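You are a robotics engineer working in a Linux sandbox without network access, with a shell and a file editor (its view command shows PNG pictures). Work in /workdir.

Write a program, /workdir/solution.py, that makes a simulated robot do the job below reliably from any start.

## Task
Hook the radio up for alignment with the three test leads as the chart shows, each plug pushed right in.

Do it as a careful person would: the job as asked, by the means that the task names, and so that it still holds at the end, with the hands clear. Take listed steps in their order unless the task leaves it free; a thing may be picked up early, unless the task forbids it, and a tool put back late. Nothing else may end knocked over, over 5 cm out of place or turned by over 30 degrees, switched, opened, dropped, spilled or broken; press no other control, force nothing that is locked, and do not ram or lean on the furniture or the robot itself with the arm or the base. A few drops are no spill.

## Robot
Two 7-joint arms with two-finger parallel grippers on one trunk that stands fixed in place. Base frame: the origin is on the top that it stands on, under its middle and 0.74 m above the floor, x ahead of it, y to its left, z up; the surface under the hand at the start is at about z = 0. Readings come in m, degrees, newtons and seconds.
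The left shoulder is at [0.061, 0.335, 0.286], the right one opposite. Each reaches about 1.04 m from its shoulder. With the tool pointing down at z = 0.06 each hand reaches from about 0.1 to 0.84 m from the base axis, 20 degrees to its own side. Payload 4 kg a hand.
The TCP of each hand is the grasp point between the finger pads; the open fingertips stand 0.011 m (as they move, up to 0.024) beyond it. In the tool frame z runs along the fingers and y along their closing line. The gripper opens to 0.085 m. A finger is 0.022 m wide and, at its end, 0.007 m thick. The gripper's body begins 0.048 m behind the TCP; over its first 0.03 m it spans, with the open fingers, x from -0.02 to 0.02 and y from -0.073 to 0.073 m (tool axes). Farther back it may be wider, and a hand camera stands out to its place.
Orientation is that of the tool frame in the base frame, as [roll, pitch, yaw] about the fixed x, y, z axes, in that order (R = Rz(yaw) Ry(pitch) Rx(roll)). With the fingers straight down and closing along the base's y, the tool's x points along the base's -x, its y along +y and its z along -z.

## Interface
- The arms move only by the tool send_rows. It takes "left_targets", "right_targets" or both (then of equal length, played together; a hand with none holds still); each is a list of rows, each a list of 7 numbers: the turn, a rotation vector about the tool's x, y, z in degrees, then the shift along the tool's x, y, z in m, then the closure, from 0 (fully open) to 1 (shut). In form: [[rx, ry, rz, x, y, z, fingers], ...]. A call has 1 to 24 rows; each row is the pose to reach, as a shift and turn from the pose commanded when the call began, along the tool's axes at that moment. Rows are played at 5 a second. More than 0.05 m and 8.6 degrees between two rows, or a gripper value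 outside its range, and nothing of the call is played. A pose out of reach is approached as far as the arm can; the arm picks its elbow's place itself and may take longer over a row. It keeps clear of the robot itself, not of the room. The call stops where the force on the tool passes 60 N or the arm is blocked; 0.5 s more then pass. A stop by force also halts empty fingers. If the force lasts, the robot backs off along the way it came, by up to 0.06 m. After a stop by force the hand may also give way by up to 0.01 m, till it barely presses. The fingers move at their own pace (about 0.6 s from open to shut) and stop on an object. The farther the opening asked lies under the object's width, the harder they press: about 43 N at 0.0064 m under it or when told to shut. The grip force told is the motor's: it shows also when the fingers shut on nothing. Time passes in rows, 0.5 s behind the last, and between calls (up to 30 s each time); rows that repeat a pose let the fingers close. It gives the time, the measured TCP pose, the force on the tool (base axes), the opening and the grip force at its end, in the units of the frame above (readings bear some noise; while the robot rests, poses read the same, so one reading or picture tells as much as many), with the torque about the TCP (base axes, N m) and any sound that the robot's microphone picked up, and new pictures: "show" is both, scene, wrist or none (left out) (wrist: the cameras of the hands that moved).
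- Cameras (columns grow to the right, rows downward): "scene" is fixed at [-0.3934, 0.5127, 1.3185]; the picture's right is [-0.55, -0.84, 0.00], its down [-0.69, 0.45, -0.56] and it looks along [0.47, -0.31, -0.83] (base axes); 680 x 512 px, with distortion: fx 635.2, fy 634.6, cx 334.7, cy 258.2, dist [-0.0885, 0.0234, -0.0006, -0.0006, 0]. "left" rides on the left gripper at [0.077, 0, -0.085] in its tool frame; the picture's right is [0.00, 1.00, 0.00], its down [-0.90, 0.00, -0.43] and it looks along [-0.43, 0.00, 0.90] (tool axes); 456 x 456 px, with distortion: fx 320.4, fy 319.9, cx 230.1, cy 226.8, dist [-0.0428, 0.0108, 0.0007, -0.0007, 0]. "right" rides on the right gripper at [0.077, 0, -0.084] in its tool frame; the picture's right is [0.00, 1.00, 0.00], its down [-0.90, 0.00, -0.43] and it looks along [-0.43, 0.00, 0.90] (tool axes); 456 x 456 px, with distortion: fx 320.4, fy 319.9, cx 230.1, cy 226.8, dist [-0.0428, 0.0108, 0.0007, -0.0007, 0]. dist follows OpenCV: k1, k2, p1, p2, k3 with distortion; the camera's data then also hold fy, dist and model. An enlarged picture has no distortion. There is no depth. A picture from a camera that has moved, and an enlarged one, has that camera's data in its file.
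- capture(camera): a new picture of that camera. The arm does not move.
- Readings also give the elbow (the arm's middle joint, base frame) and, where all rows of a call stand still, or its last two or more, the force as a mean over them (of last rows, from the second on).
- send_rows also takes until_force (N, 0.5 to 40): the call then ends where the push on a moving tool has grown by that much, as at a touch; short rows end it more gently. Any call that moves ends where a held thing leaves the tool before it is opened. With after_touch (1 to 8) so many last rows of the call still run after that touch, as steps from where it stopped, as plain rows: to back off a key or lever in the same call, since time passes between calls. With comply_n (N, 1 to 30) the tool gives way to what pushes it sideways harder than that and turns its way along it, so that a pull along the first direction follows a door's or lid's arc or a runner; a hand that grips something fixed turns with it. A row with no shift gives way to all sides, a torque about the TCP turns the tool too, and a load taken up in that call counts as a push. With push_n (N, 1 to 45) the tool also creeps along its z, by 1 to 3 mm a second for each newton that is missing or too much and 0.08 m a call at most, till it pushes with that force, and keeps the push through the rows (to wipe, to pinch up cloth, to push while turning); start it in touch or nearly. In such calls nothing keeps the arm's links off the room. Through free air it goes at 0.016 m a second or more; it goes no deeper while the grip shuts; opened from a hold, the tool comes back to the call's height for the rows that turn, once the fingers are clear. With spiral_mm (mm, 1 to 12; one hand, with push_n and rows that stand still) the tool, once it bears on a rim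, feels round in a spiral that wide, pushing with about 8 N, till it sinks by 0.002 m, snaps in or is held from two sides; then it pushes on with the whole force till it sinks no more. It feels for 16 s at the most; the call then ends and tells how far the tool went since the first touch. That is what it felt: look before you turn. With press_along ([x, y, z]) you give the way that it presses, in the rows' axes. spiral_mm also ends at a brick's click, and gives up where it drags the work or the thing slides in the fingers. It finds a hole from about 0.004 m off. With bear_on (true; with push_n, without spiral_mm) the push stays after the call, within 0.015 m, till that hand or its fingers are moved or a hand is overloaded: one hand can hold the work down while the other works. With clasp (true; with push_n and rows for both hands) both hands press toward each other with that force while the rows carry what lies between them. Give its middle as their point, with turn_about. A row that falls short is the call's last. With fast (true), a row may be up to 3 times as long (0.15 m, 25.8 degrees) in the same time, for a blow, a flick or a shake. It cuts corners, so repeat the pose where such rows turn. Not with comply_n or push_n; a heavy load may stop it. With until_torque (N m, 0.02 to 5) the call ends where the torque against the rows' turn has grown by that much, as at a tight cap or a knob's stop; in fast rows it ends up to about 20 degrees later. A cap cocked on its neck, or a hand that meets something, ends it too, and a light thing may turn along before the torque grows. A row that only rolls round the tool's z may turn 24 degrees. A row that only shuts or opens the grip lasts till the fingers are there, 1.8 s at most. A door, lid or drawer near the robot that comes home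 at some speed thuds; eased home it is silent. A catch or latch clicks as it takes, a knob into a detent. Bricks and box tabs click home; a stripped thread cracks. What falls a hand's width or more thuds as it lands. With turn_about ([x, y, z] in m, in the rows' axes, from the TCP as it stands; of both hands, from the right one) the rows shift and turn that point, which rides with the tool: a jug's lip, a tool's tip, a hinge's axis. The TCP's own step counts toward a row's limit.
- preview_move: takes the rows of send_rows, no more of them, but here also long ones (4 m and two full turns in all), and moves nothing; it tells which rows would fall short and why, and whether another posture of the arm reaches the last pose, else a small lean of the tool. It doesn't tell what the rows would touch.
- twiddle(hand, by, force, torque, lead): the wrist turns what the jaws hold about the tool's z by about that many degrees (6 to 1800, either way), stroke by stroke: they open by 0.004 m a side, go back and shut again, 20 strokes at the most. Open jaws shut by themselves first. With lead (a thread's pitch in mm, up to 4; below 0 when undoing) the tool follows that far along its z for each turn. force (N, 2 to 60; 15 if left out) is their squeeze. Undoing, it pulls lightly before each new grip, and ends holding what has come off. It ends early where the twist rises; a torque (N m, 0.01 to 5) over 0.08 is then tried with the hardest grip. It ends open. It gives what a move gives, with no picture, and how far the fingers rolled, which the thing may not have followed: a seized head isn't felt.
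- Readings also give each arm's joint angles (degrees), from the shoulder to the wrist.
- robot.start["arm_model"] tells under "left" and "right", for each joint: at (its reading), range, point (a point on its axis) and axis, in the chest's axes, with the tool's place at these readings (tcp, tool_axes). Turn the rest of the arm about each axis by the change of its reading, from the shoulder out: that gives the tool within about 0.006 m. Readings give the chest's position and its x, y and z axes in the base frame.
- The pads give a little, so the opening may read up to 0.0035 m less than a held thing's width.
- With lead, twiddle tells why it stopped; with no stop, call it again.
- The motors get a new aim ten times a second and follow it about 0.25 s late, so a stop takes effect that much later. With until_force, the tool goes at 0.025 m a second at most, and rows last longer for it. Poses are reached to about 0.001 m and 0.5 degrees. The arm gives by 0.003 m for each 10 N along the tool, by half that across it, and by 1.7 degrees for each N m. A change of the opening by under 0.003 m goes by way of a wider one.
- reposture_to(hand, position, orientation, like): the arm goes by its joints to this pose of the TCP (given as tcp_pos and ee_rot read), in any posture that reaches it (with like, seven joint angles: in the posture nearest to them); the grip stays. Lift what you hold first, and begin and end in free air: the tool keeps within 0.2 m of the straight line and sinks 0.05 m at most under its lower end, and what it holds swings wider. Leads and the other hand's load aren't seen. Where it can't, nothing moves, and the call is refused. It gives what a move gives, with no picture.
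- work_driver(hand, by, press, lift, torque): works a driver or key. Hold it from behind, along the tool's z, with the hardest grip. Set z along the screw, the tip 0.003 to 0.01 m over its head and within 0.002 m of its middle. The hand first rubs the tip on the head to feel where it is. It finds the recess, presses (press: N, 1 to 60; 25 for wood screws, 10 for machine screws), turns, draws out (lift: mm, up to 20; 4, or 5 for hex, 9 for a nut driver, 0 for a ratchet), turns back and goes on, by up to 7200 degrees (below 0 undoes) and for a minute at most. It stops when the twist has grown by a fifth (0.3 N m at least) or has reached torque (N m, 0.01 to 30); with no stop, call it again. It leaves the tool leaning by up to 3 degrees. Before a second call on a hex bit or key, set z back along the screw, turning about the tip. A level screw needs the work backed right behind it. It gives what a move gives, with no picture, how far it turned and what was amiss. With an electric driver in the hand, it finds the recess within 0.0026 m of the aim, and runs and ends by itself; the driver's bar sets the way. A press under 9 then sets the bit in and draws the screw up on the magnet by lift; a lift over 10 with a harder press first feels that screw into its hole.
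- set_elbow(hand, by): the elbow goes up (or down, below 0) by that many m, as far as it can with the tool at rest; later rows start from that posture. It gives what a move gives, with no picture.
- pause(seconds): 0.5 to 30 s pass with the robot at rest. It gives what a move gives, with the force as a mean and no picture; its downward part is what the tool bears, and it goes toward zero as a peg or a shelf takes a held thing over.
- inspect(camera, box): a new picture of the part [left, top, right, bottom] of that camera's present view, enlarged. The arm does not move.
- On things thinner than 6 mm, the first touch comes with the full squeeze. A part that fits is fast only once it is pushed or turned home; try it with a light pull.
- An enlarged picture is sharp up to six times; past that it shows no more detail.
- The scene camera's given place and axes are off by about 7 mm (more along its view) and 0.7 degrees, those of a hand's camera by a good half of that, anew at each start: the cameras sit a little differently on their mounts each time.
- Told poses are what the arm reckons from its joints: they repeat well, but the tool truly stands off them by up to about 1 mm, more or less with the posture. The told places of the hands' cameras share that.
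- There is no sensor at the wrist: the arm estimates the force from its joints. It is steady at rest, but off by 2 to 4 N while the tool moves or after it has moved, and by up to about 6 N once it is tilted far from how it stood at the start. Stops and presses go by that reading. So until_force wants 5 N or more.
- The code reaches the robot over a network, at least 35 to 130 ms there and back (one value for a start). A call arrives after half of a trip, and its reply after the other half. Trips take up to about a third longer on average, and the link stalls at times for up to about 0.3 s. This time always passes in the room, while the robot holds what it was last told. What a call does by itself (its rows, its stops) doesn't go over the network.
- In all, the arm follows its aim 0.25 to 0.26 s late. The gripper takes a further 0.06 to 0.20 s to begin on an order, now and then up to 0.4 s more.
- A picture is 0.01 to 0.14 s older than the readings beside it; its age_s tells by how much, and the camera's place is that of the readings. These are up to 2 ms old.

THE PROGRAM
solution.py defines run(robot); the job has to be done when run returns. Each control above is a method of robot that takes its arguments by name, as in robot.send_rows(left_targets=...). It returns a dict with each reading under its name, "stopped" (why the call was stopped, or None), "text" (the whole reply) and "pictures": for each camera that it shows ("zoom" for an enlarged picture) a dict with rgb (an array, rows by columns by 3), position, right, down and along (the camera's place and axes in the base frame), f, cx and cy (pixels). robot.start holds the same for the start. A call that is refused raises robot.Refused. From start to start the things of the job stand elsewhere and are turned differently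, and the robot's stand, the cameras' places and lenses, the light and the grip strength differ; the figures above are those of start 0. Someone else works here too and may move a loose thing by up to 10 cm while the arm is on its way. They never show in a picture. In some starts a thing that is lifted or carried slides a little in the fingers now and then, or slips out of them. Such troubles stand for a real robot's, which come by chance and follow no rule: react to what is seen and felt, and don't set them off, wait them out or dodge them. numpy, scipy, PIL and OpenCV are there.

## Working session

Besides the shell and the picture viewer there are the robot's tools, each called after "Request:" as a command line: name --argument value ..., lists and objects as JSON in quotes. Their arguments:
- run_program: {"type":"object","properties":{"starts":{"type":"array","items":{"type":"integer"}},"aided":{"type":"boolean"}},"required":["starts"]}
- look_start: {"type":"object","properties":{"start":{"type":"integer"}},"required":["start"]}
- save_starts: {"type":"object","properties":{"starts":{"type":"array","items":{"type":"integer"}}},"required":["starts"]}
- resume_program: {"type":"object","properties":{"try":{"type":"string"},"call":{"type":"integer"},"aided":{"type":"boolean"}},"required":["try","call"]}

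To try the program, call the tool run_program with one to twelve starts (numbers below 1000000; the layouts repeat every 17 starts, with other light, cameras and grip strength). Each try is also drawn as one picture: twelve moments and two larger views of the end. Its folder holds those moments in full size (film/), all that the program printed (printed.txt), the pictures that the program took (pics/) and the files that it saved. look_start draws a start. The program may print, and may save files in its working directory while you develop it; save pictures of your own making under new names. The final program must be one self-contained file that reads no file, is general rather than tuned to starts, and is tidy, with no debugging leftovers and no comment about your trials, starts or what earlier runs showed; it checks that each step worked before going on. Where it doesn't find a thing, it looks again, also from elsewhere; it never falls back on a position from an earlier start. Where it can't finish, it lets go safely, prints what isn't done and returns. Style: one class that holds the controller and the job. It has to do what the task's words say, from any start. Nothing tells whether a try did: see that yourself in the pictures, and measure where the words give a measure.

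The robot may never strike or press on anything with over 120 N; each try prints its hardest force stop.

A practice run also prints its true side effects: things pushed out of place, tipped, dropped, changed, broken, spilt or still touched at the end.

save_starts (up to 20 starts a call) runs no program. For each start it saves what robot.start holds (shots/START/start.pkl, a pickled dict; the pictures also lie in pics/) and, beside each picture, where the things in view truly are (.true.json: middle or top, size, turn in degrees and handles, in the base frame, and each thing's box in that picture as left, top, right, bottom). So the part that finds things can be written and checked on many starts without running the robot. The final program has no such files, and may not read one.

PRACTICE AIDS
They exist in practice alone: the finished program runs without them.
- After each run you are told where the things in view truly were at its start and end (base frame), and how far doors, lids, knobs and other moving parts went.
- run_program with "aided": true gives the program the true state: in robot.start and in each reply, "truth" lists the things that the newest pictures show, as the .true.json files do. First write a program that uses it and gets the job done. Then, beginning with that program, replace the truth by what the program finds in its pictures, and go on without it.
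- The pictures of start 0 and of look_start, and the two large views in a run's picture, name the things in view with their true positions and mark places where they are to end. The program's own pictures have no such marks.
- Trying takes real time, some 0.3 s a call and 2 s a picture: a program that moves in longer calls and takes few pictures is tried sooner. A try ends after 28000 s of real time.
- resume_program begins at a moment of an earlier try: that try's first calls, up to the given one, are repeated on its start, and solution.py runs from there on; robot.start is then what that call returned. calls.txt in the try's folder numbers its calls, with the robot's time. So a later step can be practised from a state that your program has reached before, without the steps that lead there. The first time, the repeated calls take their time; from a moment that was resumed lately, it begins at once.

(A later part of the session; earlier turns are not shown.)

View /workdir/runs/041_start303006/film.png

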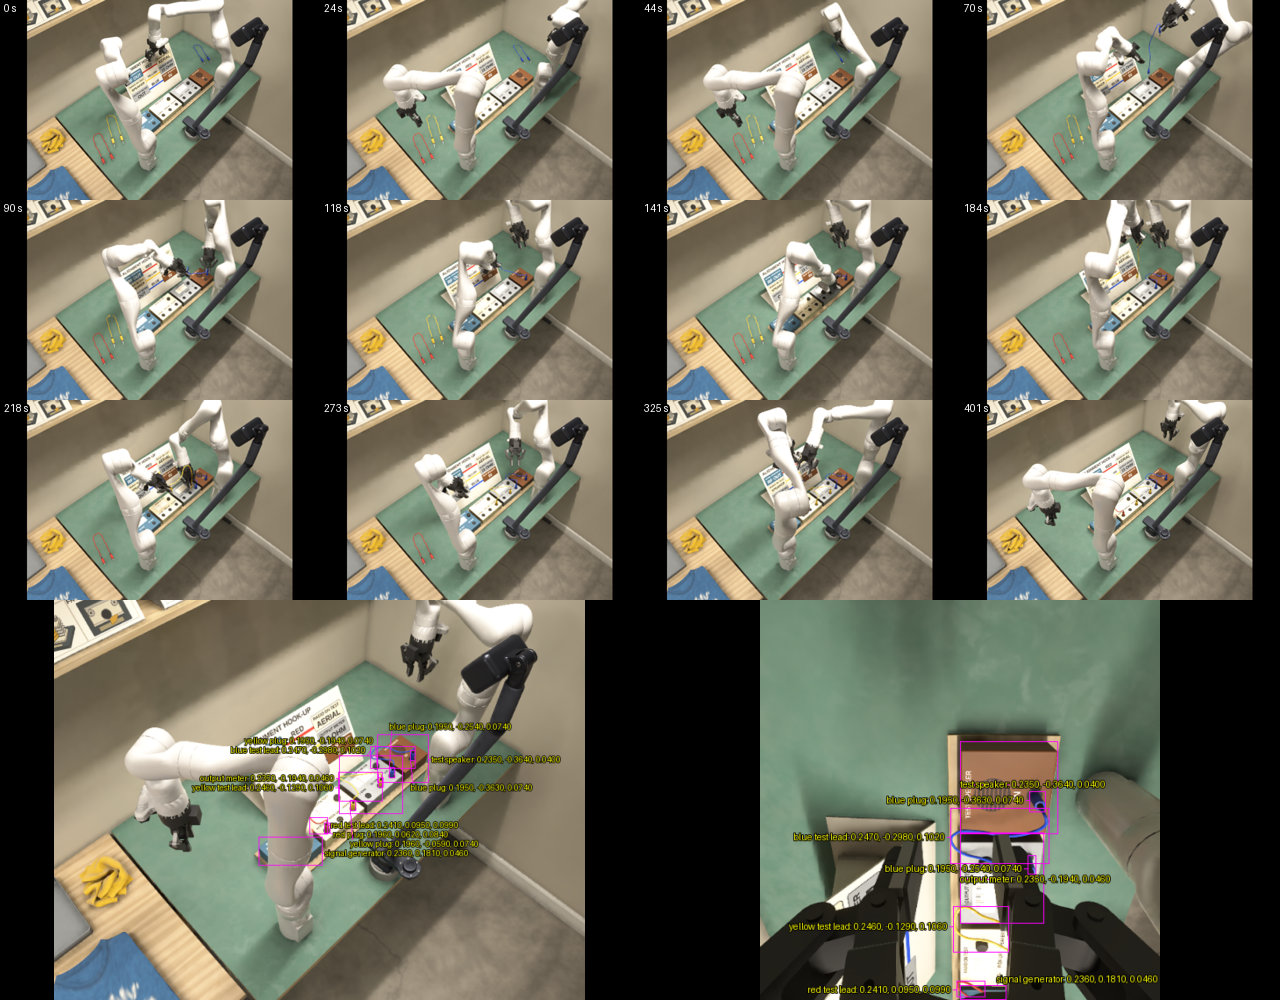

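View /workdir/runs/040_start200005/film.png

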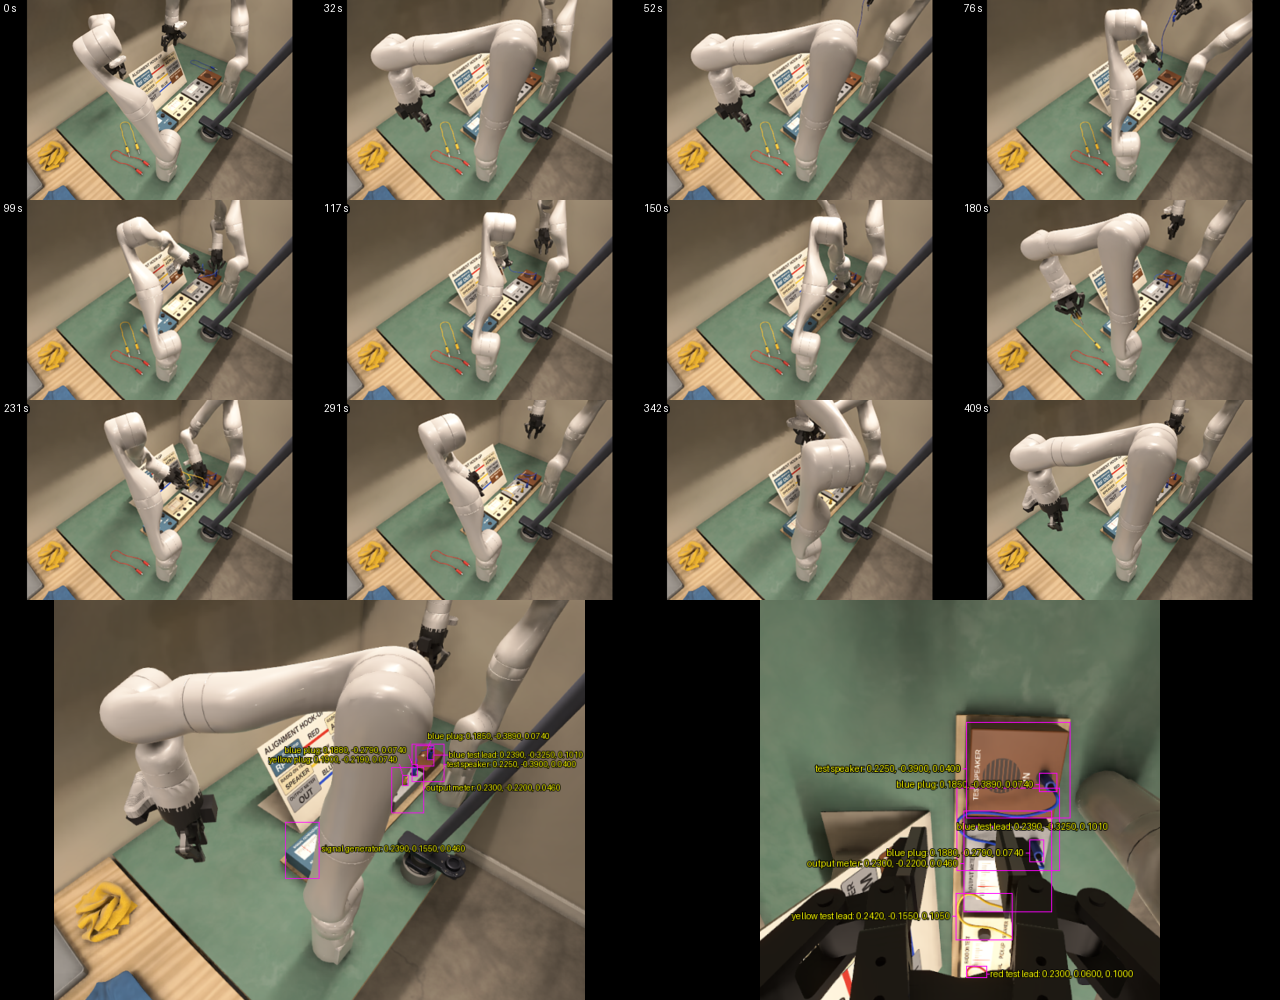

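```bash
cd /workdir && for d in runs/041_start*; do echo "$d: $(cat $d/printed.txt | tr '\n' '|')"; done; ls runs/041_start303006/pics | grep png | tr '\n' ' '; echo; ls runs/040_start200005/pics | grep png | tr '\n' ' '; cat dev/pics.py
```

```text
runs/041_start300011: All six plugs are in.|
runs/041_start301015: All six plugs are in.|
runs/041_start302002: All six plugs are in.|
runs/041_start303006: All six plugs are in.|
runs/041_start304010: All six plugs are in.|
runs/041_start305015: All six plugs are in.|
runs/041_start306003: All six plugs are in.|
runs/041_start307012: All six plugs are in.|
runs/041_start308000: All six plugs are in.|
runs/041_start309007: All six plugs are in.|
runs/041_start310002: All six plugs are in.|
runs/041_start311002: All six plugs are in.|
000_left.png 000_right.png 000_scene.png 001_zoom.png 002_zoom.png 004_zoom.png 005_zoom.png 008_zoom.png 009_zoom.png 015_zoom.png 016_zoom.png 017_zoom.png 024_zoom.png 025_zoom.png 039_zoom.png 040_zoom.png 043_zoom.png 045_zoom.png 046_zoom.png 048_zoom.png 054_zoom.png 055_zoom.png 057_zoom.png 060_zoom.png 061_zoom.png 063_zoom.png 064_zoom.png 075_zoom.png 079_zoom.png 083_zoom.png 085_zoom.png 086_zoom.png 090_zoom.png 091_zoom.png 105_zoom.png 111_zoom.png 112_zoom.png 113_zoom.png 117_zoom.png 118_zoom.png 130_zoom.png 131_zoom.png 133_zoom.png 134_zoom.png 136_zoom.png 137_zoom.png 140_zoom.png 141_zoom.png 143_zoom.png 144_zoom.png 146_zoom.png 147_zoom.png 149_zoom.png 154_zoom.png 155_zoom.png 157_zoom.png 160_zoom.png 161_zoom.png 164_zoom.png 165_zoom.png 173_zoom.png 176_zoom.png 180_zoom.png 182_zoom.png 183_zoom.png 185_zoom.png 186_zoom.png 195_zoom.png 202_zoom.png 203_zoom.png 204_zoom.png 209_zoom.png 210_zoom.png 221_zoom.png 222_zoom.png 224_zoom.png 225_zoom.png 228_zoom.png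 229_zoom.png 231_zoom.png 233_zoom.png 234_zoom.png 236_zoom.png 240_zoom.png 241_zoom.png 244_zoom.png 246_zoom.png 247_zoom.png 249_zoom.png 250_zoom.png 257_zoom.png 261_zoom.png 264_zoom.png 266_zoom.png 267_zoom.png 269_zoom.png 270_zoom.png 278_zoom.png 
000_left.png 000_right.png 000_scene.png 001_zoom.png 002_zoom.png 004_zoom.png 005_zoom.png 008_zoom.png 009_zoom.png 015_zoom.png 016_zoom.png 017_zoom.png 023_zoom.png 024_zoom.png 038_zoom.png 039_zoom.png 042_zoom.png 043_zoom.png 045_zoom.png 046_zoom.png 048_zoom.png 051_zoom.png 052_zoom.png 054_zoom.png 060_zoom.png 061_zoom.png 063_zoom.png 066_zoom.png 067_zoom.png 069_zoom.png 070_zoom.png 081_zoom.png 085_zoom.png 089_zoom.png 092_zoom.png 093_zoom.png 095_zoom.png 096_zoom.png 102_zoom.png 115_zoom.png 122_zoom.png 123_zoom.png 124_zoom.png 128_zoom.png 129_zoom.png 141_zoom.png 142_zoom.png 144_zoom.png 145_zoom.png 147_zoom.png 148_zoom.png 151_zoom.png 152_zoom.png 154_zoom.png 156_zoom.png 157_zoom.png 159_zoom.png 164_zoom.png 165_zoom.png 167_zoom.png 169_zoom.png 170_zoom.png 173_zoom.png 174_zoom.png 188_zoom.png 191_zoom.png 195_zoom.png 197_zoom.png 198_zoom.png 200_zoom.png 201_zoom.png 214_zoom.png 221_zoom.png 222_zoom.png 223_zoom.png 226_zoom.png 227_zoom.png 239_zoom.png 240_zoom.png 242_zoom.png 243_zoom.png 245_zoom.png 246_zoom.png 248_zoom.png 250_zoom.png 251_zoom.png 253_zoom.png 258_zoom.png 259_zoom.png 261_zoom.png 263_zoom.png 264_zoom.png 266_zoom.png 267_zoom.png 275_zoom.png 278_zoom.png 281_zoom.png 284_zoom.png 285_zoom.png 287_zoom.png 288_zoom.png 295_zoom.png import sys,cv2,numpy as np,glob,json
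R,nc,sz=sys.argv[1],int(sys.argv[2]),int(sys.argv[3]); ims=[]
for n in sys.argv[4:]:
    f=glob.glob(f'{R}/pics/{int(n):03d}_*.png')[0]; im=cv2.resize(cv2.imread(f),(sz,sz),interpolation=cv2.INTER_AREA)
    cv2.putText(im,n,(3,14),0,.5,(255,0,255),1); ims.append(im)
while len(ims)%nc: ims.append(ims[0]*0)
cv2.imwrite('/workdir/dev/v.png',np.vstack([np.hstack(ims[i:i+nc]) for i in range(0,len(ims),nc)]))
```

```bash
cd /workdir && python3 dev/pics.py runs/041_start303006 3 420 105 195 278 && cp dev/v.png dev/va.png && python3 dev/pics.py runs/040_start200005 3 420 115 214 295 && python3 -c "
import cv2,numpy as np
cv2.imwrite('dev/vcheck.png',np.vstack([cv2.imread('dev/va.png'),cv2.imread('dev/v.png')]))" && grep -nE "open\(|imwrite|truth|pickle|np\.load|np\.save|debug|start [0-9]" solution.py; python3 -m pyflakes solution.py 2>&1 | head; grep -nE "^class |^def run" solution.py; cmp solution.py runs/041_start303006/solution.py && echo "same as tried"
```

```text
python3.13: No module named pyflakes
71:class Setback(Exception):
75:class Shortfall(Setback):
79:class NotFound(Setback):
695:class HookUp:
1619:def run(robot):
same as tried
```

View /workdir/dev/vcheck.png

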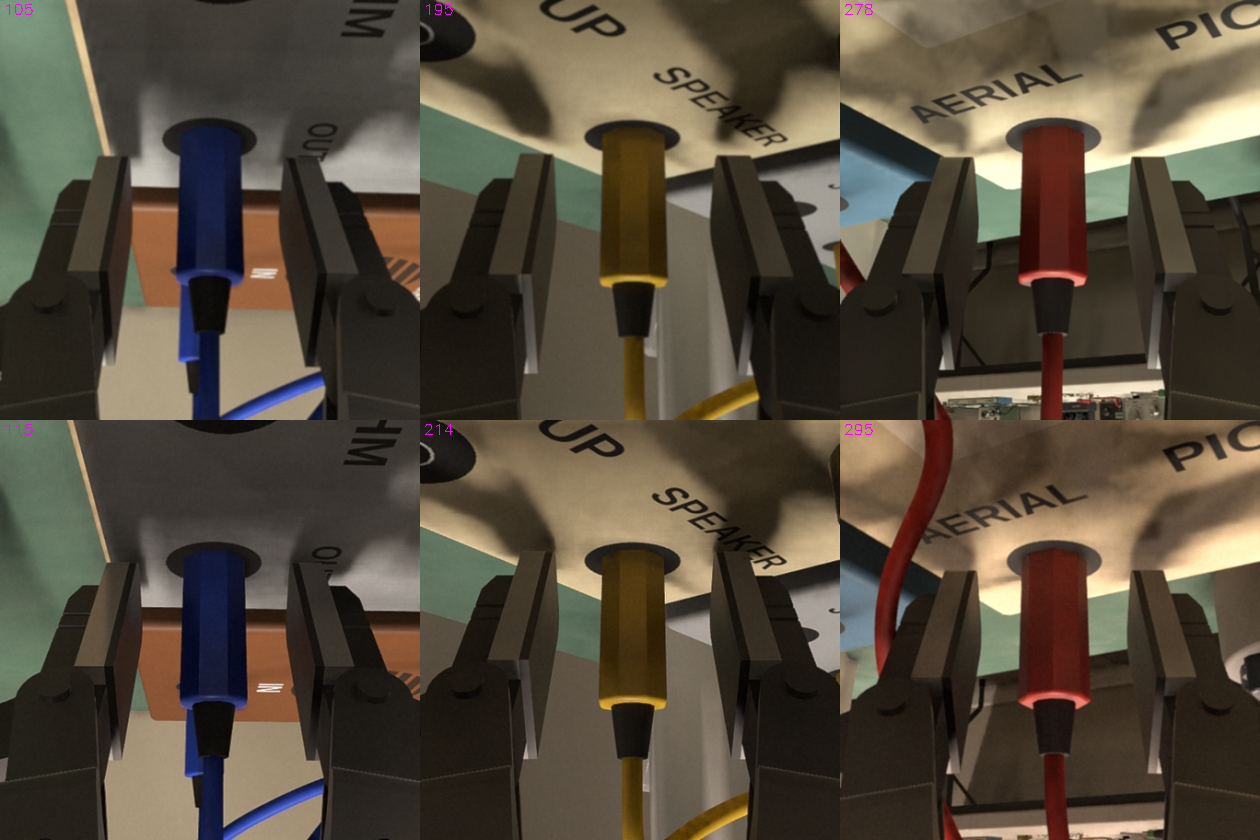

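```bash
cd /workdir && python3 dev/pics.py runs/041_start303006 3 420 257 261 264 && cp dev/v.png dev/va.png && python3 dev/pics.py runs/040_start200005 3 420 275 278 281 && python3 -c "
import cv2,numpy as np
cv2.imwrite('dev/vcheck2.png',np.vstack([cv2.imread('dev/va.png'),cv2.imread('dev/v.png')]))"
```

```text
(no output)
```

View /workdir/dev/vcheck2.png

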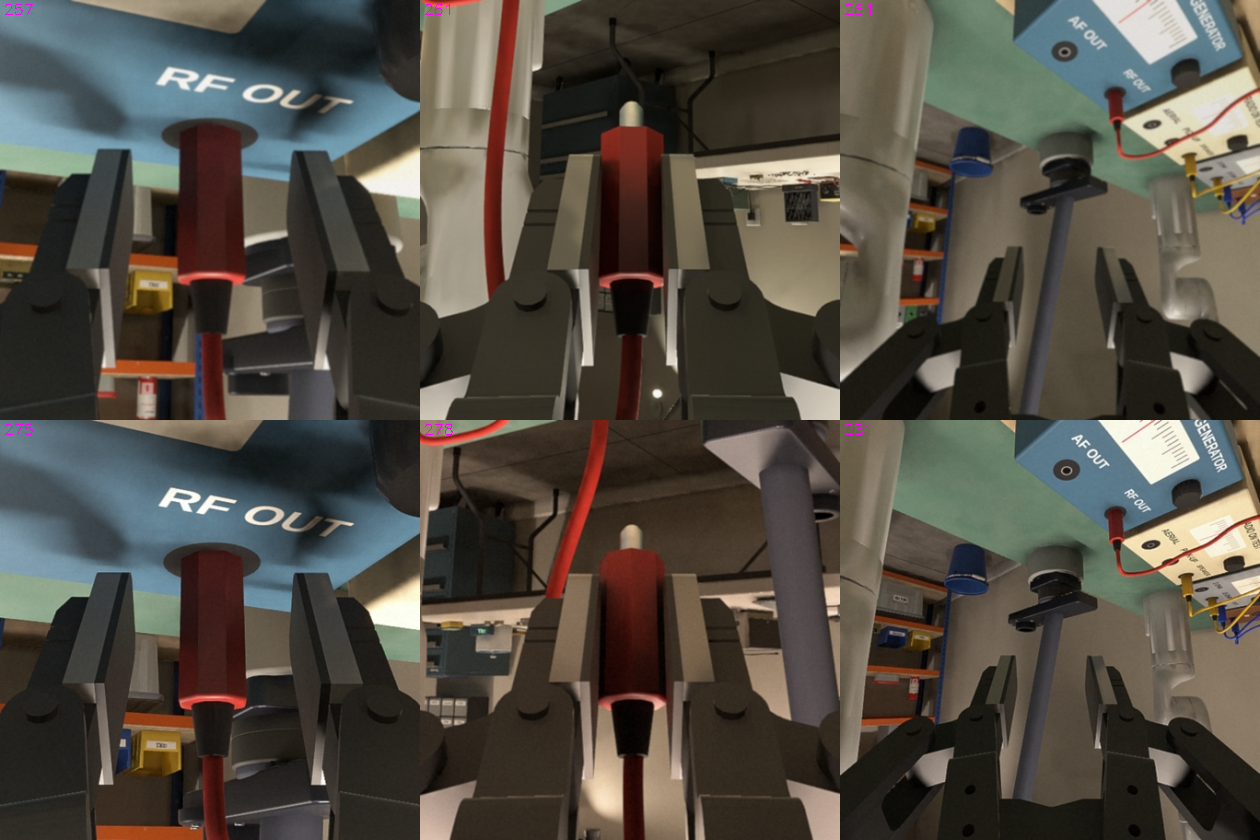

